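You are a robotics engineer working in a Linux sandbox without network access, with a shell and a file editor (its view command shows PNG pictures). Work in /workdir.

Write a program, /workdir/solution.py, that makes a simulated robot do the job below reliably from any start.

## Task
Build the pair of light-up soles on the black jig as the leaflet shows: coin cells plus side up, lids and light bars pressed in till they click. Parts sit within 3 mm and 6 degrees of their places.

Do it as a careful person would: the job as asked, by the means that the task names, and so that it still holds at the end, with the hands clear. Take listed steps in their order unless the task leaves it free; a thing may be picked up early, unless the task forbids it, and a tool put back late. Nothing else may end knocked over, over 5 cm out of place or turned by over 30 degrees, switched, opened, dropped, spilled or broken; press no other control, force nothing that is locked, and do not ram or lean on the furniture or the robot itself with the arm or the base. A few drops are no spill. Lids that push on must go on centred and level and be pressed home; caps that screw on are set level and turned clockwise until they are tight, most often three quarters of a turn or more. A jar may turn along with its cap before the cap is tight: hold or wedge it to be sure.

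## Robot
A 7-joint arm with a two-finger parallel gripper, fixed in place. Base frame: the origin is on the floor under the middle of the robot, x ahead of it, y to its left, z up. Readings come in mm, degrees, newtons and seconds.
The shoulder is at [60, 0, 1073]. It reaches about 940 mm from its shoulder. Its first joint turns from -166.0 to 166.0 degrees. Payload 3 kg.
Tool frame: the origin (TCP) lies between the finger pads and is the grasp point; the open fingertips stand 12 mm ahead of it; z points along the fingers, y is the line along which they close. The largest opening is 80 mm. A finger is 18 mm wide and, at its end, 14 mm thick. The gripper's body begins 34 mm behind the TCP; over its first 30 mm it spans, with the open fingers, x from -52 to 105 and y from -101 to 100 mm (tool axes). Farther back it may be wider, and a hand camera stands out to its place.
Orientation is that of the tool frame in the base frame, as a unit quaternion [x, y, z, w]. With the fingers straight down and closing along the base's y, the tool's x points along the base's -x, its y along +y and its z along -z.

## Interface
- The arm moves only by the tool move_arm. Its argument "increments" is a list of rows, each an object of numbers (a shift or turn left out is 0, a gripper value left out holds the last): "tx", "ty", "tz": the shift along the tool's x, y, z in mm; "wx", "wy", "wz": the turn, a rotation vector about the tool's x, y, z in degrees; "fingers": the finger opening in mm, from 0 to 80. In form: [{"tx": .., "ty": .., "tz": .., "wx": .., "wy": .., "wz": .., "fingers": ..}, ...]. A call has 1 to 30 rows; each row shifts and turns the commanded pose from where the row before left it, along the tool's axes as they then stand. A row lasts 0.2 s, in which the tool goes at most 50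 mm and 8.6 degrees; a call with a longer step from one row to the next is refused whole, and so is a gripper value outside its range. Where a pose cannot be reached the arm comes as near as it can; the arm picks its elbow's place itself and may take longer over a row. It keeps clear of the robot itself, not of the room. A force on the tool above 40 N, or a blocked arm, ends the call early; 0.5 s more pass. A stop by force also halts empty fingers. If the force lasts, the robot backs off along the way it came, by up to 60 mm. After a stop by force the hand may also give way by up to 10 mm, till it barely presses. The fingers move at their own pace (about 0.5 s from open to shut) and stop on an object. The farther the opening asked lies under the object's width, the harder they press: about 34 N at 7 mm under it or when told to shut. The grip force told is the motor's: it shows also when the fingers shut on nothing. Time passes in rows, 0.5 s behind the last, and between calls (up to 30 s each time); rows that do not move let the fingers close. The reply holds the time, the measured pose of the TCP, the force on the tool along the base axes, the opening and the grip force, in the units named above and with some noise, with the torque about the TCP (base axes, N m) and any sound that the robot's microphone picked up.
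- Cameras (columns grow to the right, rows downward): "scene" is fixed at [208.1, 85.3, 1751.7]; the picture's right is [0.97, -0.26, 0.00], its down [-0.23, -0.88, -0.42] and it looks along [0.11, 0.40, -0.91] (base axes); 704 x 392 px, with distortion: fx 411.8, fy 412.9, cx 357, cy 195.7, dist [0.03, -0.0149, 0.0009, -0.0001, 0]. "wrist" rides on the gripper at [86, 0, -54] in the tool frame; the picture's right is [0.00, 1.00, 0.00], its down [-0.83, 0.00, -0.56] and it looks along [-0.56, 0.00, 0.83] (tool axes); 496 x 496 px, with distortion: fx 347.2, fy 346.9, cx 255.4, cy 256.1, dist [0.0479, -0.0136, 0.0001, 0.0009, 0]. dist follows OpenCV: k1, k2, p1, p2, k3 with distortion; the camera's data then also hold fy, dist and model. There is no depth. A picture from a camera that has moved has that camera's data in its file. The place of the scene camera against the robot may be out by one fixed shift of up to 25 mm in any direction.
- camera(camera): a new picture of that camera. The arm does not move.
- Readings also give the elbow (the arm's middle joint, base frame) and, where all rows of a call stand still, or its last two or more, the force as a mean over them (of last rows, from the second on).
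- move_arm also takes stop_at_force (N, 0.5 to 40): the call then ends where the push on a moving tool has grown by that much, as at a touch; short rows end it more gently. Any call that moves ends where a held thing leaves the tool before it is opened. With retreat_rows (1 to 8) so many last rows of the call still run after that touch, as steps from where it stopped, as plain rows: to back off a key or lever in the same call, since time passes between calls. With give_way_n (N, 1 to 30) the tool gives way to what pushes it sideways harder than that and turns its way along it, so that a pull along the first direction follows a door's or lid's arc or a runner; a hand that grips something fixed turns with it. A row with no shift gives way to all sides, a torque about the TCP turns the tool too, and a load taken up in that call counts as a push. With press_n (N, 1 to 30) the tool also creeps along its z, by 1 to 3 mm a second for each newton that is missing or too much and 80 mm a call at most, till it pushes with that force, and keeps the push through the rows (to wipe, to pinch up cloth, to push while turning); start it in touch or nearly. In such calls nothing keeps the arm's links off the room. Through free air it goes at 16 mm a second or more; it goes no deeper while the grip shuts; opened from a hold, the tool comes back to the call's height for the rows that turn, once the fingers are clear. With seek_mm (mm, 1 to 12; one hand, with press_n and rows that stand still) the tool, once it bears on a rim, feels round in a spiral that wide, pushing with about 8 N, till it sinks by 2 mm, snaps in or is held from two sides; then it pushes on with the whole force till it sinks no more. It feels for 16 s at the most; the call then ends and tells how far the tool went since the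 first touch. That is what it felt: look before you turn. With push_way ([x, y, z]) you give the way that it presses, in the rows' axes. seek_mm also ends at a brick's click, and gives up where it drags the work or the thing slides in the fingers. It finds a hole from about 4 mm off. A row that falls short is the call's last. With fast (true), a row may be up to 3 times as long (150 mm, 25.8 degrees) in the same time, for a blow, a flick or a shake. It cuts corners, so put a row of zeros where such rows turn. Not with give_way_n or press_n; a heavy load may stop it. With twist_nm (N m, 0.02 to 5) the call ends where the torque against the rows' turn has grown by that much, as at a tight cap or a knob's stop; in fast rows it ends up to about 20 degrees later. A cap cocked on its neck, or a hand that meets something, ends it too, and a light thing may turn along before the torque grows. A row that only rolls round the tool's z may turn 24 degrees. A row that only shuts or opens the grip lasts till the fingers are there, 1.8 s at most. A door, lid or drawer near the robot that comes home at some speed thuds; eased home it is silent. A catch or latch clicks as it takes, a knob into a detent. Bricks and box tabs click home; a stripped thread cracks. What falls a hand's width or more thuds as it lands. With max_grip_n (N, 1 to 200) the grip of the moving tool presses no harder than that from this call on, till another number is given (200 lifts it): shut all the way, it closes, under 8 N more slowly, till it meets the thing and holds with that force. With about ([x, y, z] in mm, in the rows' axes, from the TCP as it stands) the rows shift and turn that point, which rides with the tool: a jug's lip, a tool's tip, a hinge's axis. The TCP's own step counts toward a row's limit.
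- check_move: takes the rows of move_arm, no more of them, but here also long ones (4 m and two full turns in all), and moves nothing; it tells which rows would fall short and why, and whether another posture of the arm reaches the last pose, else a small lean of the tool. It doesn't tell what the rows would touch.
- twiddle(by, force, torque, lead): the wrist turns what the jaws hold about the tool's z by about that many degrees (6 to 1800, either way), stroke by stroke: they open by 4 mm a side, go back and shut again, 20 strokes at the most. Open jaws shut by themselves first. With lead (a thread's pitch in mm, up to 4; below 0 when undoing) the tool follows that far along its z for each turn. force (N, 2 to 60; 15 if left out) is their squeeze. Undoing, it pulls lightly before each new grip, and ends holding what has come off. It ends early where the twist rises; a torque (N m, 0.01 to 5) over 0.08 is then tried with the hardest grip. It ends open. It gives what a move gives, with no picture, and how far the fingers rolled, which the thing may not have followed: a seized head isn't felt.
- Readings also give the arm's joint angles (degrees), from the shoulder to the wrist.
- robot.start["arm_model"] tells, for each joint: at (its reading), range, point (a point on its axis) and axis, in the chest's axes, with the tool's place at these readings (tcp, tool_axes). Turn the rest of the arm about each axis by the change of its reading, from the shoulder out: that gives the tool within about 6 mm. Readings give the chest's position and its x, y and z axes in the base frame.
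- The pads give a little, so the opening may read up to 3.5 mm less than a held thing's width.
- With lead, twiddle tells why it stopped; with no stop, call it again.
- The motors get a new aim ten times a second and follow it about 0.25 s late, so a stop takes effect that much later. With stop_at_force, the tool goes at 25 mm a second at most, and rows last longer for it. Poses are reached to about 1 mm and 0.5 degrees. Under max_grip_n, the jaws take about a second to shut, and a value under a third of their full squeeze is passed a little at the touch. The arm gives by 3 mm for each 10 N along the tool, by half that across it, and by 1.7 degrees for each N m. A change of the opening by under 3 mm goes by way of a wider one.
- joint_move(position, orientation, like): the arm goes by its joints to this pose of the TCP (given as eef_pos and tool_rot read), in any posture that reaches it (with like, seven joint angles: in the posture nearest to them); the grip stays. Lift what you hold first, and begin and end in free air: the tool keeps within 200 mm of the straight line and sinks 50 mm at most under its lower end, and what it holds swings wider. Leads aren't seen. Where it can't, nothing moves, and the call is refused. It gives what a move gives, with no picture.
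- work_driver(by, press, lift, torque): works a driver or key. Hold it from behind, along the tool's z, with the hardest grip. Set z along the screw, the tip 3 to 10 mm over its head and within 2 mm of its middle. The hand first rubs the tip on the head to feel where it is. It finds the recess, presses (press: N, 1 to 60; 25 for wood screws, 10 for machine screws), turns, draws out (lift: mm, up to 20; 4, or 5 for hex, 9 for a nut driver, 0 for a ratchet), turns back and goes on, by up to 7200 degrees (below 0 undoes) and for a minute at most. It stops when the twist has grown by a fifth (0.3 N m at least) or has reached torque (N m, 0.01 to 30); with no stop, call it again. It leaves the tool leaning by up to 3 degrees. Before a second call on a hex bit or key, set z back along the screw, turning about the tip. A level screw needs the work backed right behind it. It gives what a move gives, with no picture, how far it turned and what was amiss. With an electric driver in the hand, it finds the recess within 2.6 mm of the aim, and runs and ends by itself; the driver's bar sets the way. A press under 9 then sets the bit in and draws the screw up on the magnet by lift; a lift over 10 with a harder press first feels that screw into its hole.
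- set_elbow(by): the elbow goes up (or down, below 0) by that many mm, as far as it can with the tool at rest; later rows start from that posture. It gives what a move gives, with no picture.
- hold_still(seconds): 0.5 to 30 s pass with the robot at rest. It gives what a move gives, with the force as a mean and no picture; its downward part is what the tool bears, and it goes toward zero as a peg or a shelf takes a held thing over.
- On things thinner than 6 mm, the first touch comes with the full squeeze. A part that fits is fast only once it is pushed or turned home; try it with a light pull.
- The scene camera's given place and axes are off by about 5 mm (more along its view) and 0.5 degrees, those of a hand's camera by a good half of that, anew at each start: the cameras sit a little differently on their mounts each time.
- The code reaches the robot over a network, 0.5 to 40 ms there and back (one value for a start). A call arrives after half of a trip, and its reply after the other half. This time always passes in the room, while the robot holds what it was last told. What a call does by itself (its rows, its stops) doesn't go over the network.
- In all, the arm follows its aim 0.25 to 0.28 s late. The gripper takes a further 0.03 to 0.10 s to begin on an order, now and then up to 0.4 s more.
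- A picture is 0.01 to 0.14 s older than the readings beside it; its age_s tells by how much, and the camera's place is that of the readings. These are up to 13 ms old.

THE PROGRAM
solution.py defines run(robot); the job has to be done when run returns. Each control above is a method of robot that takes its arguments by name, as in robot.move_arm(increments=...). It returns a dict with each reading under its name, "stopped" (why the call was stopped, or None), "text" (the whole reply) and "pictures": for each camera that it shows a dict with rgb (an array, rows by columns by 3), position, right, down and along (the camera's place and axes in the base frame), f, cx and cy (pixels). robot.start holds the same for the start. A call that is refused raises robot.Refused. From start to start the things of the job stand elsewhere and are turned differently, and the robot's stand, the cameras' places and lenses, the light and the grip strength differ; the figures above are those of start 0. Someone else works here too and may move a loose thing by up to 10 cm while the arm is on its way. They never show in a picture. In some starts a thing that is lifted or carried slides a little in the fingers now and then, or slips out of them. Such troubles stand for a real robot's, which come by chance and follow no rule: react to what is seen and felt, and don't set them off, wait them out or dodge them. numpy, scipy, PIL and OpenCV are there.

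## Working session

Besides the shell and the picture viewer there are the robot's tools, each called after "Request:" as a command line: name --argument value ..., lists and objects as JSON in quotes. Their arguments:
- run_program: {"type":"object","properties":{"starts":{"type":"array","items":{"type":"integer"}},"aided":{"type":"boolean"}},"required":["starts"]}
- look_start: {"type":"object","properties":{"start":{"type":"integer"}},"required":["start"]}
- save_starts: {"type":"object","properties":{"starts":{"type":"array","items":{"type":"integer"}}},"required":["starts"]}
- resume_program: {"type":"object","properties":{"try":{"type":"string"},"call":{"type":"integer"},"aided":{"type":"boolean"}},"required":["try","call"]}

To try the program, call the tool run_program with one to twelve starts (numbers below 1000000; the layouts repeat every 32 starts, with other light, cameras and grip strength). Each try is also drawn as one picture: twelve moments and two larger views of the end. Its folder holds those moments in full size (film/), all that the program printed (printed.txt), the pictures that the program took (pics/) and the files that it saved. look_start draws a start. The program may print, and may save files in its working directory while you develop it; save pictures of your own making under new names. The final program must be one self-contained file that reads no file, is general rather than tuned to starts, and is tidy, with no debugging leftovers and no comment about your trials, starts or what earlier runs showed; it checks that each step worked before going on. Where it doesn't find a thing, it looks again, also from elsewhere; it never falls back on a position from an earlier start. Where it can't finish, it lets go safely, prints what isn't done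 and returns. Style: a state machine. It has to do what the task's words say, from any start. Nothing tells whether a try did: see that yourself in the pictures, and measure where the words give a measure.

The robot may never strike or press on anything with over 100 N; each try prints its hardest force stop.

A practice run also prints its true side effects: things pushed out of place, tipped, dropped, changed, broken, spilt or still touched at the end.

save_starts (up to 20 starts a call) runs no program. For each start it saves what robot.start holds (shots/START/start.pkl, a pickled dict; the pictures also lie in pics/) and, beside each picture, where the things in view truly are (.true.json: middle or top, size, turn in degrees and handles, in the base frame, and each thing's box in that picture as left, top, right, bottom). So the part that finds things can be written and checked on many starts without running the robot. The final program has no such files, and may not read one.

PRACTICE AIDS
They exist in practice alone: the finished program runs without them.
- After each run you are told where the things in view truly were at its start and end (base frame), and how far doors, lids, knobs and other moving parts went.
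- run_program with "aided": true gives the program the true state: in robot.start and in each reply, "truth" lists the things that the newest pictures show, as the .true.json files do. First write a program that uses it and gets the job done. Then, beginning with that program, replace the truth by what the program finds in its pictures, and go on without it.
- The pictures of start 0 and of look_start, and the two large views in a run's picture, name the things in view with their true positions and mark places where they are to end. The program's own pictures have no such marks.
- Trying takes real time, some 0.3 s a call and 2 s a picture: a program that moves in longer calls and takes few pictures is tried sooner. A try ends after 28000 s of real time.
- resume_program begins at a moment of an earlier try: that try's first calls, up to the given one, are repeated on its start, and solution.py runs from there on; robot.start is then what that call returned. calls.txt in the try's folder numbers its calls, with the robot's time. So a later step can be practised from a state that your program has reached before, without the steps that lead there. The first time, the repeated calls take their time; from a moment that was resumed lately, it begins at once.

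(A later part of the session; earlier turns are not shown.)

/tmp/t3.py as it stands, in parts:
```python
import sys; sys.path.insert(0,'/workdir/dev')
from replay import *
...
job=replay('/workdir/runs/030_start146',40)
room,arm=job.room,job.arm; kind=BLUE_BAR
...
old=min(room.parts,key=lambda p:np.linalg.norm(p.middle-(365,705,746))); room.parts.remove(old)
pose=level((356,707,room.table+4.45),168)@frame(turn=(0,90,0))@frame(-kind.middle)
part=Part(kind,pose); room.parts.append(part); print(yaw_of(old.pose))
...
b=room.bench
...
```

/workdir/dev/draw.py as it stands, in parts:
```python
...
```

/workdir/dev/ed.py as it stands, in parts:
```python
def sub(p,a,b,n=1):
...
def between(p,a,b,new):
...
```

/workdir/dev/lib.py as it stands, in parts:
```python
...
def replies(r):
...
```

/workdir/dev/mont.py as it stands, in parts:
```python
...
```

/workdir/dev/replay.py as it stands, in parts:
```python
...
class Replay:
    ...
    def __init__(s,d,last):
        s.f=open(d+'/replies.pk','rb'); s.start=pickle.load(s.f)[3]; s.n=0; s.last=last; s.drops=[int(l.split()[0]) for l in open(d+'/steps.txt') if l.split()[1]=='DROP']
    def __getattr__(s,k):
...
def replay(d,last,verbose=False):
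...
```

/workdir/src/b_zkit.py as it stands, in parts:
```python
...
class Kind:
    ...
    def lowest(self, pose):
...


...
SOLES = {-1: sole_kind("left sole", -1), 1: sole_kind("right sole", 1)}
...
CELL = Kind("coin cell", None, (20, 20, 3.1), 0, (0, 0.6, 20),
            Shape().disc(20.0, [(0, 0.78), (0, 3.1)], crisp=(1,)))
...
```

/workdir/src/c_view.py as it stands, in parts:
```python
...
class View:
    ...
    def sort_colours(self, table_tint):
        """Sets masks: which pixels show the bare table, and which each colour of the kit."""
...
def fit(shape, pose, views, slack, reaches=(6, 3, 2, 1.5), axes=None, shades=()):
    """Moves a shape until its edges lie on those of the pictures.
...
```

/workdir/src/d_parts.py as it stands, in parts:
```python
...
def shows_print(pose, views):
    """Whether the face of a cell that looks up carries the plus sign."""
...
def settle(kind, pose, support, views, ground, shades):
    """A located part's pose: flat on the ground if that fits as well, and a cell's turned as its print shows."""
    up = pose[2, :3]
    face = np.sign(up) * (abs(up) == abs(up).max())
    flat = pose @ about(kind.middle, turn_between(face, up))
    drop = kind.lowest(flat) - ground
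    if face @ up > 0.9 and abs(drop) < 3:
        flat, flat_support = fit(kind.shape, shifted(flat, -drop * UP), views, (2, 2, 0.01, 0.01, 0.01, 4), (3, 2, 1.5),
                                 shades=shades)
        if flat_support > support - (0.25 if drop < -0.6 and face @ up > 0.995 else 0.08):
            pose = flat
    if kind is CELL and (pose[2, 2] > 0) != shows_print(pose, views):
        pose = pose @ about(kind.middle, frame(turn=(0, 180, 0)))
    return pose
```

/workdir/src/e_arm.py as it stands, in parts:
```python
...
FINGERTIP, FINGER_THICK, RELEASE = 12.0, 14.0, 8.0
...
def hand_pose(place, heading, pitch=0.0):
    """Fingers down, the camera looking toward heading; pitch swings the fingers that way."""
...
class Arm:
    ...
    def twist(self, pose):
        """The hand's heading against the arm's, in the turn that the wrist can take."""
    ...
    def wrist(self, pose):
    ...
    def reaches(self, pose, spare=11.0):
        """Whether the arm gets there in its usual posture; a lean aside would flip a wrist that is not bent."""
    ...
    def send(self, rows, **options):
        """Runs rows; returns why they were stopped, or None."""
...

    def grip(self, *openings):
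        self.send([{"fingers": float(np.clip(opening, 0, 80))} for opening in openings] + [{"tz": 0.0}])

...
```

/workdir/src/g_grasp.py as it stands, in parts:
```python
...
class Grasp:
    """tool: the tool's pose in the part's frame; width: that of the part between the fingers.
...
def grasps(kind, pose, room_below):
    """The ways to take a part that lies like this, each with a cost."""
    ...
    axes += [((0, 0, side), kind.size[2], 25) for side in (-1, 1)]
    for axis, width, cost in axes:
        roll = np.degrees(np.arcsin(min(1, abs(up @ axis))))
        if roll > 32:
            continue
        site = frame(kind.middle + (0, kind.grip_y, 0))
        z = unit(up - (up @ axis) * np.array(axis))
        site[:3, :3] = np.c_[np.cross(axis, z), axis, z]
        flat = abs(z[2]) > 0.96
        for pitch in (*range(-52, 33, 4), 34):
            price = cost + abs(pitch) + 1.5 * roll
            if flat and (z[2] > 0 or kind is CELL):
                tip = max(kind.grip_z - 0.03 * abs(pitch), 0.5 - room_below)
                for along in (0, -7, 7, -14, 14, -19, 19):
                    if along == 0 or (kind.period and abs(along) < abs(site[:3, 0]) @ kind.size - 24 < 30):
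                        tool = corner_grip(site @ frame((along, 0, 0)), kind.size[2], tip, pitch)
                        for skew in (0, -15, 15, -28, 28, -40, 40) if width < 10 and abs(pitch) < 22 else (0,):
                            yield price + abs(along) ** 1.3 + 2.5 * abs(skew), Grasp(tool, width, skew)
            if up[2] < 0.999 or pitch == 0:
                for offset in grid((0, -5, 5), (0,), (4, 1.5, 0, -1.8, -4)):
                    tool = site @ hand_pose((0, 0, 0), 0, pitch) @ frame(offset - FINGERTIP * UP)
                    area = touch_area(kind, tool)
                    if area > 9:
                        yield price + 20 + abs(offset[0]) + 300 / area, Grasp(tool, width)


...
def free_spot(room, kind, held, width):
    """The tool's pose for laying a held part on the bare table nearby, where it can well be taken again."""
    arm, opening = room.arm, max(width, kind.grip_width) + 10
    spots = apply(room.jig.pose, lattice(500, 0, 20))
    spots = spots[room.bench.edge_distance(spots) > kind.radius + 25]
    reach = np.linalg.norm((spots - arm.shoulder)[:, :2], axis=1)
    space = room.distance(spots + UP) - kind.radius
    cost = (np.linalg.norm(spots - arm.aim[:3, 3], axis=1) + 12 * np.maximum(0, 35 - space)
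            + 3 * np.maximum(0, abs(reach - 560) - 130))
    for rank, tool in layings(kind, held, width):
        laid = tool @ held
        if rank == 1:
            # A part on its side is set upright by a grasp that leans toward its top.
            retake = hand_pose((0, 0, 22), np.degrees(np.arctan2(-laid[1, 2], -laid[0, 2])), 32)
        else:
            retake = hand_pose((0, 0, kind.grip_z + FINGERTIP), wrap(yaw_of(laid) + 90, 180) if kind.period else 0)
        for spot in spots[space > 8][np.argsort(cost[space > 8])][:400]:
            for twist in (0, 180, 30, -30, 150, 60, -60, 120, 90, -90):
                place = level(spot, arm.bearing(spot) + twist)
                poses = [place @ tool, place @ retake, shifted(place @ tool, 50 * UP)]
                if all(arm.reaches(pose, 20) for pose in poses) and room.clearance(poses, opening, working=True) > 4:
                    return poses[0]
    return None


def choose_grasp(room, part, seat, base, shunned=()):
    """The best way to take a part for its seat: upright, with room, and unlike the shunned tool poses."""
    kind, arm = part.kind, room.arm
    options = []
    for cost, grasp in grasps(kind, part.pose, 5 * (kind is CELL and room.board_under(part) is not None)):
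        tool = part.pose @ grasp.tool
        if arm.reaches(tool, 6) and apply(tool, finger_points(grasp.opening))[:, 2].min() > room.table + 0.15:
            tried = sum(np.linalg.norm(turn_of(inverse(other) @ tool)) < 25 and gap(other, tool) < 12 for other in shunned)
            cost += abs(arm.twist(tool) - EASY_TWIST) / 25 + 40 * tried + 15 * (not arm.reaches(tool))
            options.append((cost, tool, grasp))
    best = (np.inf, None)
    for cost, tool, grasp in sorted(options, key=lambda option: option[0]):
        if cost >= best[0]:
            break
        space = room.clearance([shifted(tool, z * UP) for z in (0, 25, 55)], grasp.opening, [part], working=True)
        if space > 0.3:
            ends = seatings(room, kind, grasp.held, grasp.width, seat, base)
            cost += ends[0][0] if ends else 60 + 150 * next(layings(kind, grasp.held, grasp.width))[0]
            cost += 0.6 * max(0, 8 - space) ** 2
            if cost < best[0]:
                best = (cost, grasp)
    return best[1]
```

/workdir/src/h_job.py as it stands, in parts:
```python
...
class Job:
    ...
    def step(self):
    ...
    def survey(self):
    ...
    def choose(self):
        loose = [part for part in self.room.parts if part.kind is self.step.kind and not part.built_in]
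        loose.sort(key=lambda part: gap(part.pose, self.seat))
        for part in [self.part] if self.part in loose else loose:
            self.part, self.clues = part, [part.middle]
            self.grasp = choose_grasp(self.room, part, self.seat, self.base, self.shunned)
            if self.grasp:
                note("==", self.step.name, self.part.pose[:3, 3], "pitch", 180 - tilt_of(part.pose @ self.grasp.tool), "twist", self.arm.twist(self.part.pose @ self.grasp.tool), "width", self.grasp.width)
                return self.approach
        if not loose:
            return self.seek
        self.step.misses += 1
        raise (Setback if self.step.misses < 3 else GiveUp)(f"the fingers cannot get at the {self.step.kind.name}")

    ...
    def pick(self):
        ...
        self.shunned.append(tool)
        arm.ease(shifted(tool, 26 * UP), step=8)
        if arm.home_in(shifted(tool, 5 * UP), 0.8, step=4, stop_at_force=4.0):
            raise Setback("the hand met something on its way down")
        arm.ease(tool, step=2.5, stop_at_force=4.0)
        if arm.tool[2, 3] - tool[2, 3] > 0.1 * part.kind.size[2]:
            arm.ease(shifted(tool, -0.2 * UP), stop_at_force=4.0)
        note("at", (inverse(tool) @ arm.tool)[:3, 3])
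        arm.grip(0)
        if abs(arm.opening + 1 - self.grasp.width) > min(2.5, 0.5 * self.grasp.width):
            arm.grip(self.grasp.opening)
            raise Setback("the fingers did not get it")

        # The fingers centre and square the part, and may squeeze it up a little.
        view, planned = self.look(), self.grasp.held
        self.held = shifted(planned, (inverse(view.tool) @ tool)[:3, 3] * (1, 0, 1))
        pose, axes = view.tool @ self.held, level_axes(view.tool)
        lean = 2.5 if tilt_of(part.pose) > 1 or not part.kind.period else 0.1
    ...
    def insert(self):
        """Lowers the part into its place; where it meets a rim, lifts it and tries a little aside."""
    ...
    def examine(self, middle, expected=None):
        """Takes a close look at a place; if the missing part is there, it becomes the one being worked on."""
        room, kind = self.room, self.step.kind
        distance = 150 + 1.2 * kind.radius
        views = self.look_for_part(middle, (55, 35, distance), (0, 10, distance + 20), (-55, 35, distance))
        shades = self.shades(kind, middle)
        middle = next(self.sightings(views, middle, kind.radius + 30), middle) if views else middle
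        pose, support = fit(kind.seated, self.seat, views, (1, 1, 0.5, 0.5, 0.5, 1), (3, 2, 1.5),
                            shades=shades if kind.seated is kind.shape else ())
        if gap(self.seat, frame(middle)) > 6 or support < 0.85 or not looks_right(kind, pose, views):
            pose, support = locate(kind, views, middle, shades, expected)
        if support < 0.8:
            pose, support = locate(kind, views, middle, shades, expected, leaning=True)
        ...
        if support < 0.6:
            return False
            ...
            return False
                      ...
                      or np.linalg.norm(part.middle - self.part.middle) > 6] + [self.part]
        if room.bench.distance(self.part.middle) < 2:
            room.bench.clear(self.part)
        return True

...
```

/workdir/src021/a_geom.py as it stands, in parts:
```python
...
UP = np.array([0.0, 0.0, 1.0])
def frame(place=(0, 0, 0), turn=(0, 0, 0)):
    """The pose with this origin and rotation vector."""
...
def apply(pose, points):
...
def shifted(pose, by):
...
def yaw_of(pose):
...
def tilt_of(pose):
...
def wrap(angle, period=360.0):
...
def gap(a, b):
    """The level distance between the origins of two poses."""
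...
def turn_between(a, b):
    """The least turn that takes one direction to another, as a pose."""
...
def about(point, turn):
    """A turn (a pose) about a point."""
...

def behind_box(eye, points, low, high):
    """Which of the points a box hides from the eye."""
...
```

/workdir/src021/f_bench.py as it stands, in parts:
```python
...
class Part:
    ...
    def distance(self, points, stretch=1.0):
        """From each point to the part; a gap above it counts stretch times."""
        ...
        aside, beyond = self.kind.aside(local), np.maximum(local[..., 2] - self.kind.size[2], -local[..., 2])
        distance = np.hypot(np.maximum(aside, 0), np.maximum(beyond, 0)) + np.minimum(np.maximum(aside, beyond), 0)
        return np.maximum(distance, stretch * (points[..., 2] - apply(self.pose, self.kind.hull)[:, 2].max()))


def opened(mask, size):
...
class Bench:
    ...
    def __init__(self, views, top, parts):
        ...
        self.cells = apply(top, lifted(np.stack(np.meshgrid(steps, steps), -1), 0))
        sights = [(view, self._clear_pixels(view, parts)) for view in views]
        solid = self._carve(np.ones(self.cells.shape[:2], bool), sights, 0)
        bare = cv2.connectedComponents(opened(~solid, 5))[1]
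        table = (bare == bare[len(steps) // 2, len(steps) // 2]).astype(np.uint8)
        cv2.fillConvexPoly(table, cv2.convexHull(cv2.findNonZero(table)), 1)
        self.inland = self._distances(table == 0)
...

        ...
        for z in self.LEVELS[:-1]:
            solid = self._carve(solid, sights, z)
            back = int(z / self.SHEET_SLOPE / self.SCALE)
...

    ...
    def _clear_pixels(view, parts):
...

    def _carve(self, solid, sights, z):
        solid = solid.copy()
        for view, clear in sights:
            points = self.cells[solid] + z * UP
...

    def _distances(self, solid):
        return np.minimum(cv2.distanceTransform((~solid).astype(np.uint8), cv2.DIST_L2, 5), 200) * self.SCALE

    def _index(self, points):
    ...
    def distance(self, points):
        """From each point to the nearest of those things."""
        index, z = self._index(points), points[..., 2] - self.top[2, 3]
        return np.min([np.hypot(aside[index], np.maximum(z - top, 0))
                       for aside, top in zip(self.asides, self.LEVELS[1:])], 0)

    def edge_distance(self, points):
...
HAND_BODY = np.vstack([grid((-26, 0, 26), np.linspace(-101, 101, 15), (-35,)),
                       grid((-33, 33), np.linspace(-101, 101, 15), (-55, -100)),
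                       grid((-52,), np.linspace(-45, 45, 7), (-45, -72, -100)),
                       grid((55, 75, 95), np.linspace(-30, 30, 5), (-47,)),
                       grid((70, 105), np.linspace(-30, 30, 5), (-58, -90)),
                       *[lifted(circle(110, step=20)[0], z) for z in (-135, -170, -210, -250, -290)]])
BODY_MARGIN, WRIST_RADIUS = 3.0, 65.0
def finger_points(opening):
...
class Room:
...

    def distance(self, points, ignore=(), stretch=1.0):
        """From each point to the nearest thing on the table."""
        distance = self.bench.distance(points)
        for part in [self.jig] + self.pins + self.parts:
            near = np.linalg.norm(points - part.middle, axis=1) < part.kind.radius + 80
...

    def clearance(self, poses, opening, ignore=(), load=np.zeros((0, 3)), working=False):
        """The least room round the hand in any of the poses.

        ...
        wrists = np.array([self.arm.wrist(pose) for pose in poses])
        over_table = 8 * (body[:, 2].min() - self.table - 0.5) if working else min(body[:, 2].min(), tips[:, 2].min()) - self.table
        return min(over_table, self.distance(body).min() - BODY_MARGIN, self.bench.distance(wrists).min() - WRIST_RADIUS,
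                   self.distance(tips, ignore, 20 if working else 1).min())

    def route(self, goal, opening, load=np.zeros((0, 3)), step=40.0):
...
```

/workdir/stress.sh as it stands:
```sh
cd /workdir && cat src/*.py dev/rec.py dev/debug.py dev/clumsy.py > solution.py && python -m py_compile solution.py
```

```bash
cd /workdir && cat >> /tmp/t3.py <<'EOF'
V=[v for v in survey('/workdir/runs/030_start146')[2] if 500<v.n<=513]
for v in V: v.sort_colours(job.table_tint)
sights=[(v,b._clear_pixels(v,[room.jig]+room.parts)) for v in V]
solid=b.solids[0]; out=[]
for s,z in zip(b.solids,b.LEVELS): solid=b._carve(solid&s,sights,z); out.append(solid)
b.solids=out; b.asides=[b._distances(s) for s in out]
for y in range(780,600,-12): print(y,' '.join('%3d'%max([0]+[t for s,t in zip(b.solids,b.LEVELS[1:]) if s[b._index(np.array([x,y,room.table]))]]) for x in range(230,430,12)))
st=job.plan[0]; sole=[p for p in room.parts if p.kind is SOLES[1]][0]; sole.pose=room.jig.pose@job.plan[1].offset; sole.base=room.jig
g=choose_grasp(room,part,sole.pose@job.plan[11].offset,sole); print(g and (g.width,180-tilt_of(pose@g.tool)))
EOF
python /tmp/t3.py | tail -16
```

```text
780  90   0   0   0   0   0   0   0   0   0   0   0   0   0   0   0   0
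768   0   0   0   0   0   0   0   0   0   0   0   0   0   0   0   0   0
756   0   0   0   0   0   0   0   0   0   0   0   0   0   0   0   0   0
744   0   0  52  90   0   0   0   0   0   0   0   0   0   0   0   0   0
732   0  52  68  90  90   0   0   0   0   0   0   0   0   0   0   0   0
720  38  68  90 120 120  90   0   0   0   0   0   0   0   0   0   0   0
708  68  90 210 120 120   0   0   0   0   0   0   0   0   0   0   0   0
696  68  90  90  90   0   0   0   0   0   0   0   0   0   0   0   0   0
684   0   0   0   0   0   0   0  68  68   0   0   0   0   0   0   0   0
672   0   0   0   0   0   0  52  68  90  68   0   0   0   0   0   0   0
660   0   0   0   0   0  52  68  90  90  52   0   0   0   0   0   0   0
648   0   0   0   0   0  68  68  90  52   0   0   0   0   0   0   0   0
636   0   0   0   0   0  68  68  52   0   0   0   0   0   0   0   0   0
624   0   0   0   0   0   0   0   0   0   0   0   0   0   0   0   0   0
612   0   0   0   0   0   0   0   0   0   0   0   0   0   0   0   0   0
None
```

```bash
cd /workdir && python - <<'EOF'
import sys; sys.path.insert(0,'dev')
from ed import *
sub('src/f_bench.py','''        sights = [(view, self._clear_pixels(view, parts)) for view in views]
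        solid = self._carve(np.ones(self.cells.shape[:2], bool), sights, 0)
        bare = cv2.connectedComponents(opened(~solid, 5))[1]
        table = (bare == bare[len(steps) // 2, len(steps) // 2]).astype(np.uint8)
''','''        self.sights = []
        self.refine(views, parts)

    def refine(self, views, parts):
        """Draws the map anew with more pictures, in which these parts do not count as obstacles."""
        self.sights += [(view, self._clear_pixels(view, parts)) for view in views]
        solid = self._carve(np.ones(self.cells.shape[:2], bool), 0)
        bare = cv2.connectedComponents(opened(~solid, 5))[1]
        table = (bare == bare[len(bare) // 2, len(bare) // 2]).astype(np.uint8)
''',1)
sub('src/f_bench.py','self._carve(solid, sights, z)','self._carve(solid, z)',1)
sub('src/f_bench.py','''    def _carve(self, solid, sights, z):
        solid = solid.copy()
        for view, clear in sights:''','''    def _carve(self, solid, z):
        solid = solid.copy()
        for view, clear in self.sights:''',1)
sub('src/h_job.py','''        if room.bench.distance(self.part.middle) < 2:
''','''        if self.step.misses:
            room.bench.refine(views, [room.jig] + room.parts)
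        if room.bench.distance(self.part.middle) < 2:
''',1)
sub('src/g_grasp.py','''            price = cost + abs(pitch) + 1.5 * roll
''','''            price = cost + abs(pitch) + 1.5 * roll
            skews = (0, -15, 15, -28, 28, -40, 40) if is_slim and abs(pitch) < 22 else (0,)
''',1)
sub('src/g_grasp.py','''        flat = abs(z[2]) > 0.96
''','''        flat, is_slim = abs(z[2]) > 0.96, max(width, abs(z) @ kind.size) < 15
''',1)
sub('src/g_grasp.py','''for skew in (0, -15, 15, -28, 28, -40, 40) if width < 10 and abs(pitch) < 22 else (0,):''','for skew in skews:',1)
sub('src/g_grasp.py','''                    if area > 9:
                        yield price + 20 + abs(offset[0]) + 300 / area, Grasp(tool, width)
''','''                    for skew in skews if area > 9 else ():
                        yield price + 20 + abs(offset[0]) + 300 / area + 2.5 * abs(skew), Grasp(tool, width, skew)
''',1)
sub('src/g_grasp.py','''        else:
            retake = hand_pose((0, 0, kind.grip_z + FINGERTIP), wrap(yaw_of(laid) + 90, 180) if kind.period else 0)
''','''        elif laid[2, 2] < 0:
            retake = hand_pose((0, 0, 18), yaw_of(laid) if kind.period else 0, -52)
        else:
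            retake = hand_pose((0, 0, kind.grip_z + FINGERTIP), wrap(yaw_of(laid) + 90, 180) if kind.period else 0)
''',1)
# flip first, never below the ground
between('src/d_parts.py','    up = pose[2, :3]\n    face = np.sign','\0','') if False else None
s=open('src/d_parts.py').read()
i=s.index('    up = pose[2, :3]\n    face = np.sign')
s=s[:i]+'''    if kind is CELL and (pose[2, 2] > 0) != shows_print(pose, views):
        pose = pose @ about(kind.middle, frame(turn=(0, 180, 0)))
    up = pose[2, :3]
    face = np.sign(up) * (abs(up) == abs(up).max())
    flat = pose @ about(kind.middle, turn_between(face, up))
    drop = kind.lowest(flat) - ground
    if face @ up > 0.9 and abs(drop) < 3:
        flat, flat_support = fit(kind.shape, shifted(flat, -drop * UP), views, (2, 2, 0.01, 0.01, 0.01, 4), (3, 2, 1.5),
                                 shades=shades)
        if flat_support > support - 0.08 or (kind.lowest(pose) < ground - 0.3 and face @ up > 0.99):
            return flat
    return pose


'''
open('src/d_parts.py','w').write(s)
sub('src/e_arm.py','''    def grip(self, *openings):
        self.send(''','''    def grip(self, *openings):
        return self.send(''',1)
sub('src/h_job.py','''        arm.grip(0)
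        if abs(arm.opening + 1 - self.grasp.width) > min(2.5''','''        if arm.grip(0) or abs(arm.opening + 1 - self.grasp.width) > min(2.5''',1)
EOF
sed -i '/^sights=/,/^b.solids=out/d' /tmp/t3.py; python /tmp/t3.py | tail -1
python - <<'EOF'
import sys; sys.path.insert(0,'/workdir/dev')
from lib import *
print(apply(hand_pose((0,0,18),0,-52),HAND_BODY)[:,2].min(), apply(hand_pose((0,0,22),0,32),HAND_BODY)[:,2].min())
R=replies('/workdir/runs/030_start144')
for n in (505,507,513,574):
    for t in R[n][2]['truth']:
        if 'bar' in t['name'] and abs(t['centre'][0]-48)<20: print(n,{k:t[k] for k in t if k!='box'})
EOF
grep -h "move_arm 2 {} " runs/0{18,19,21,22,29,30}_*/log.txt | grep -c "stopped"; grep -h "move_arm 2 {} " runs/0{18,19,21,22,29,30}_*/log.txt | grep "stopped" | sed 's/.*opening/opening/' | sed 's/joint angles[^|]*//' | cut -c1-150
```

```text
None
4.728207202105066 11.515930417197557
505 {'name': 'light bar', 'centre': [47.0, 581.0, 746.0], 'size': [9.0, 44.0, 13.0], 'yaw': -107.0, 'tilt': 0, 'foot_top_z': [740.0, 753.0]}
507 {'name': 'light bar', 'centre': [47.0, 581.0, 746.0], 'size': [9.0, 44.0, 13.0], 'yaw': -107.0, 'tilt': 0, 'foot_top_z': [740.0, 753.0]}
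513 {'name': 'light bar', 'centre': [47.0, 580.0, 747.0], 'size': [9.0, 44.0, 13.0], 'yaw': -108.0, 'tilt': 27, 'foot_top_z': [739.0, 755.0]}
574 {'name': 'light bar', 'centre': [48.0, 582.0, 746.0], 'size': [9.0, 44.0, 13.0], 'yaw': -107.0, 'tilt': 0, 'foot_top_z': [740.0, 753.0]}
1
opening: 10.4 | finger_force: 0.5 | | stops so far: 1, the hardest at 40 N | stopped in row 1: the force on the tool passed its limit at 40 N (the rea
```

```bash
cd /workdir && python - <<'EOF'
import sys; sys.path.insert(0,'dev')
from ed import *
sub('src/d_parts.py','(kind.lowest(pose) < ground - 0.3 and face @ up > 0.99)','(face @ up > 0.99 and drop < 0.8)',1)
EOF
cat >> /tmp/t3.py <<'EOF'
t=time.time(); b.refine(V,[room.jig]+room.parts); print('t',time.time()-t)
g=choose_grasp(room,part,sole.pose@job.plan[11].offset,sole); print(g and (g.width,g.skew,180-tilt_of(pose@g.tool)),time.time()-t)
res=[]
for cost,g in grasps(kind,pose,0):
    tool=pose@g.tool
    if arm.reaches(tool,6) and apply(tool, finger_points(g.opening))[:, 2].min() > room.table + 0.15:
        body=apply(tool,HAND_BODY); d=room.distance(body)
        res.append((room.clearance([shifted(tool, z * UP) for z in (0, 25, 55)], g.opening, [part], working=True),cost,g.width,g.skew,180-tilt_of(tool),arm.twist(tool),d.min(),body[d.argmin()]))
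for r in sorted(res,key=lambda r:-r[0])[:6]: print(np.array(r[:7]),r[7])
part.pose=old.pose
g=choose_grasp(room,part,sole.pose@job.plan[11].offset,sole); tool=part.pose@g.tool; print(g.skew,g.tool[:3,3],room.clearance([shifted(tool, z * UP) for z in (0, 25, 55)], g.opening, [part], working=True))
EOF
python /tmp/t3.py | tail -10
```

```text
None
t 0.6519155502319336
None 3.676424026489258
[  0.    74.5   43.7    0.    24.   -78.93   4.  ] [342.47 665.62 798.14]
[  0.    79.08  43.7    0.    24.   -78.88   4.  ] [343.18 665.47 799.78]
[  0.    84.48  43.7    0.    24.   -78.55   8.  ] [377.65 805.65 797.75]
[  0.    80.57  43.7    0.    20.   -78.6    4.  ] [344.02 665.29 797.67]
[ -3.    78.83  43.7    0.    24.   -79.31   0.  ] [337.4 666.7 798.8]
[ -3.    80.54  43.7    0.    24.   -79.27   0.  ] [338.   666.57 800.17]
-15 [ 0. 19. 17.] 1.0
```

```bash
cd /workdir && nproc && cat > dev/t_tight.py <<'EOF'
import sys; sys.path.insert(0,'/workdir/dev')
from replay import *
import lib,io,contextlib
# clearance of the chosen grasp of every part right after the survey
for d in sys.argv[1:]:
    n=int([l for l in open(d+'/steps.txt') if ' stock ' in l][0].split()[0])
    with contextlib.redirect_stdout(io.StringIO()): job=replay(d,n)
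    room,arm=job.room,job.arm
    if not room or not room.parts: print(d,'no replay'); continue
    out=[]
    for step in job.plan:
        job.steps=[step]
        loose=sorted([p for p in room.parts if p.kind is step.kind and not p.built_in],key=lambda p:gap(p.pose,job.seat))
        if not loose: out.append(step.name+' missing'); break
        part=loose[0]; g=choose_grasp(room,part,job.seat,job.base)
        if g is None: out.append(step.kind.name+' NONE')
        else:
            tool=part.pose@g.tool; body=np.vstack([apply(shifted(tool,z*UP),HAND_BODY) for z in (0,25,55)])
            c=room.bench.distance(body).min()
            if c<12 or g.skew: out.append('%s %.0f skew %d pitch %.0f'%(step.kind.name,c,g.skew,180-tilt_of(tool)))
        part.pose,part.base,part.built_in,step.part=job.seat,job.base,True,part
    print(d.split('/')[-1],'layout',int(d.split('start')[1])%32,out,flush=True)
EOF
ls -d runs/0{17,18,19,21,22,30}_* | xargs -n 6 -P 3 python dev/t_tight.py 2>&1 | sort -k3,3n | cut -c1-200
```

```text
2
          ~~~~~~~~~~~~~~~~~~~~~~~~~~~~~~~~~~~~~~~~~~~~~~~~~~~^^^
          ~~~~~~~~~~~~~~~~~~~~~~~~~~~~~~~~~~~~~~~~~~~~~~~~~~~^^^
    n=int([l for l in open(d+'/steps.txt') if ' stock ' in l][0].split()[0])
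    n=int([l for l in open(d+'/steps.txt') if ' stock ' in l][0].split()[0])
  File "/workdir/dev/t_tight.py", line 6, in <module>
  File "/workdir/dev/t_tight.py", line 6, in <module>
021_start128 layout 0 ['battery lid 11 skew 0 pitch 16', 'forefoot pad 7 skew 0 pitch 16', 'forefoot pad 8 skew 0 pitch 28']
IndexError: list index out of range
IndexError: list index out of range
Traceback (most recent call last):
Traceback (most recent call last):
runs/017_start78 no replay
runs/018_start72 no replay
runs/018_start79 no replay
runs/018_start84 no replay
runs/018_start85 no replay
runs/018_start86 no replay
runs/018_start87 no replay
runs/018_start88 no replay
021_start129 layout 1 ['battery case 9 skew 0 pitch 0', 'forefoot pad 9 skew 0 pitch 12']
021_start130 layout 2 ['coin cell 10 skew 0 pitch 24']
021_start131 layout 3 []
021_start132 layout 4 ['battery lid 7 skew 0 pitch 12']
021_start133 layout 5 ['red light bar 8 skew 0 pitch 24', 'blue light bar 8 skew 0 pitch 12']
017_start70 layout 6 ['coin cell 11 skew 0 pitch 4', 'battery lid 11 skew 0 pitch 4']
022_start134 layout 6 ['battery lid 11 skew 0 pitch 4']
030_start134 layout 6 ['battery lid 9 skew 0 pitch 4']
022_start135 layout 7 ['blue light bar 9 skew 0 pitch 16']
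022_start136 layout 8 []
018_start73 layout 9 ['coin cell 8 skew 0 pitch 4', 'battery lid 8 skew 0 pitch 0']
022_start137 layout 9 ['coin cell 8 skew 0 pitch 4', 'battery lid 8 skew 0 pitch 0', 'forefoot pad 11 skew 0 pitch 0']
019_start106 layout 10 ['battery case 9 skew 0 pitch 20', 'coin cell 10 skew 0 pitch 16', 'blue light bar 8 skew -15 pitch 20']
021_start106 layout 10 ['battery case 9 skew 0 pitch 16', 'coin cell 8 skew 0 pitch 16', 'blue light bar 8 skew -15 pitch 20']
022_start138 layout 10 ['battery case 11 skew 0 pitch 20', 'coin cell 8 skew 0 pitch 16', 'blue light bar 9 skew -15 pitch 20']
022_start139 layout 11 ['red light bar 9 skew 0 pitch 28']
030_start140 layout 12 ['coin cell 11 skew 0 pitch 4', 'red light bar 8 skew 28 pitch 16', 'forefoot pad 9 skew 0 pitch 24']
030_start142 layout 14 ['red light bar 9 skew 0 pitch 12']
030_start143 layout 15 ['battery lid 8 skew 0 pitch 0']
030_start144 layout 16 []
030_start145 layout 17 ['coin cell 8 skew 0 pitch 8']
030_start146 layout 18 ['blue light bar 4 skew -15 pitch 0']
019_start89 layout 25 []
019_start90 layout 26 ['battery lid 9 skew 0 pitch 0', 'forefoot pad 10 skew 0 pitch 16']
019_start91 layout 27 []
019_start92 layout 28 ['blue light bar 4 skew 0 pitch 16']
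019_start93 layout 29 ['blue light bar 9 skew 0 pitch 0']
019_start94 layout 30 ['battery lid 8 skew 0 pitch 44']
021_start94 layout 30 ['battery lid 9 skew 0 pitch 40']
019_start95 layout 31 ['red light bar 4 skew -15 pitch 0']
```

```bash
cd /workdir && python - <<'EOF'
import sys; sys.path.insert(0,'dev')
from ed import *
sub('src/f_bench.py','''        distance = np.hypot(np.maximum(aside, 0), np.maximum(beyond, 0)) + np.minimum(np.maximum(aside, beyond), 0)
        return np.maximum(distance, stretch * (points[..., 2] - apply(self.pose, self.kind.hull)[:, 2].max()))
''','''        above = points[..., 2] - apply(self.pose, self.kind.hull)[:, 2].max()
        return np.maximum(prism_distance(aside, beyond), stretch * above)
''',1)
sub('src/a_geom.py','''def behind_box(''','''def prism_distance(aside, beyond):
    """The distance to a prism from those to its outline and to its end; below 0 inside."""
    return np.hypot(np.maximum(aside, 0), np.maximum(beyond, 0)) + np.minimum(np.maximum(aside, beyond), 0)


def behind_box(''',1)
sub('src/f_bench.py','''        return np.minimum(cv2.distanceTransform((~solid).astype(np.uint8), cv2.DIST_L2, 5), 200) * self.SCALE
''','''        outside, inside = (cv2.distanceTransform(mask.astype(np.uint8), cv2.DIST_L2, 5) for mask in (~solid, solid))
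        return (np.minimum(outside, 200) - np.clip(inside - 1, 0, 200)) * self.SCALE
''',1)
sub('src/f_bench.py','''        return np.min([np.hypot(aside[index], np.maximum(z - top, 0))
                       for aside, top in zip(self.asides, self.LEVELS[1:])], 0)
''','''        return np.min([prism_distance(aside[index], z - top) for aside, top in zip(self.asides, self.LEVELS[1:])], 0)
''',1)
sub('src/f_bench.py','''    def distance(self, points, ignore=(), stretch=1.0):
        """From each point to the nearest thing on the table."""
        distance = self.bench.distance(points)
''','''    def distance(self, points, ignore=(), stretch=1.0, leeway=0.0):
        """From each point to the nearest thing on the table; leeway: by how much the map may overstate things."""
        distance = self.bench.distance(points) + leeway
''',1)
sub('src/f_bench.py','load=np.zeros((0, 3)), working=False):','load=np.zeros((0, 3)), working=False, leeway=0.0):',1)
sub('src/f_bench.py','''        over_table = 8 * (body[:, 2].min() - self.table - 0.5) if working else min(body[:, 2].min(), tips[:, 2].min()) - self.table
        return min(over_table, self.distance(body).min() - BODY_MARGIN, self.bench.distance(wrists).min() - WRIST_RADIUS,
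                   self.distance(tips, ignore, 20 if working else 1).min())
''','''        body_height, tip_height = body[:, 2].min() - self.table, tips[:, 2].min() - self.table
        return min(8 * (body_height - 0.5) if working else min(body_height, tip_height),
                   self.distance(body, leeway=leeway).min() - BODY_MARGIN,
                   self.distance(tips, ignore, 20 if working else 1).min(),
                   self.bench.distance(wrists).min() + leeway - WRIST_RADIUS)
''',1)
sub('src/g_grasp.py','def choose_grasp(room, part, seat, base, shunned=()):','def choose_grasp(room, part, seat, base, shunned=(), leeway=0.0):',1)
sub('src/g_grasp.py','''        space = room.clearance([shifted(tool, z * UP) for z in (0, 25, 55)], grasp.opening, [part], working=True)
''','''        way_down = [shifted(tool, z * UP) for z in (55, 25, 0)]
        space = room.clearance(way_down, grasp.opening, [part], working=True, leeway=leeway)
''',1)
sub('src/h_job.py','self.seat, self.base, self.shunned)','self.seat, self.base, self.shunned, 5.0 * self.step.misses)',1)
EOF
cat >> /tmp/t3.py <<'EOF'
part.pose=pose
for lw in (5,10):
    g=choose_grasp(room,part,sole.pose@job.plan[11].offset,sole,(),lw); print(g and (g.width,g.skew,180-tilt_of(pose@g.tool)))
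for r in sorted(res,key=lambda r:-r[0])[:1]:
  for cost,g in grasps(kind,pose,0):
    if cost==r[1]:
        tool=pose@g.tool
        for z in (0,25,55):
            t=shifted(tool,z*UP); print(z,room.distance(apply(t,HAND_BODY)).min(), room.distance(apply(t,finger_points(g.opening)),[part],20).min(), room.bench.distance(arm.wrist(t)))
EOF
python /tmp/t3.py | tail -14
```

```text
None
None
0 8.0 0.0 155.6373567480403
25 8.0 5.599999904632568 176.1619431427023
55 8.787599563598633 5.599999904632568 191.99995917914887
0 -17.575199127197266 -16.0 62.37519073486328
25 -15.545367621416858 -12.0 68.27351845731184
55 -7.545367621416858 -7.199999809265137 81.53276551350518
0 -12.0 -16.0 62.37519073486328
25 -8.0 -12.0 68.27351845731184
55 -5.3517883896405465 -7.199999809265137 81.53276551350511
0 0.0 0.0 155.6373567480403
25 8.0 5.599999904632568 176.1619431427023
55 8.787599563598633 5.599999904632568 191.99995917914887
```

```bash
cd /workdir && python - <<'EOF'
import sys; sys.path.insert(0,'dev')
from ed import *
sub('src/f_bench.py','self.distance(tips, ignore, 20 if working else 1).min()','self.distance(tips, ignore, 20 if working else 1, leeway).min()',1)
EOF
python /tmp/t3.py | tail -14 | head -2; sh stress.sh
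```

```text
(np.float64(43.7), 0, np.float64(20.000000000157428))
(np.float64(43.7), 0, np.float64(20.000000000157428))
```

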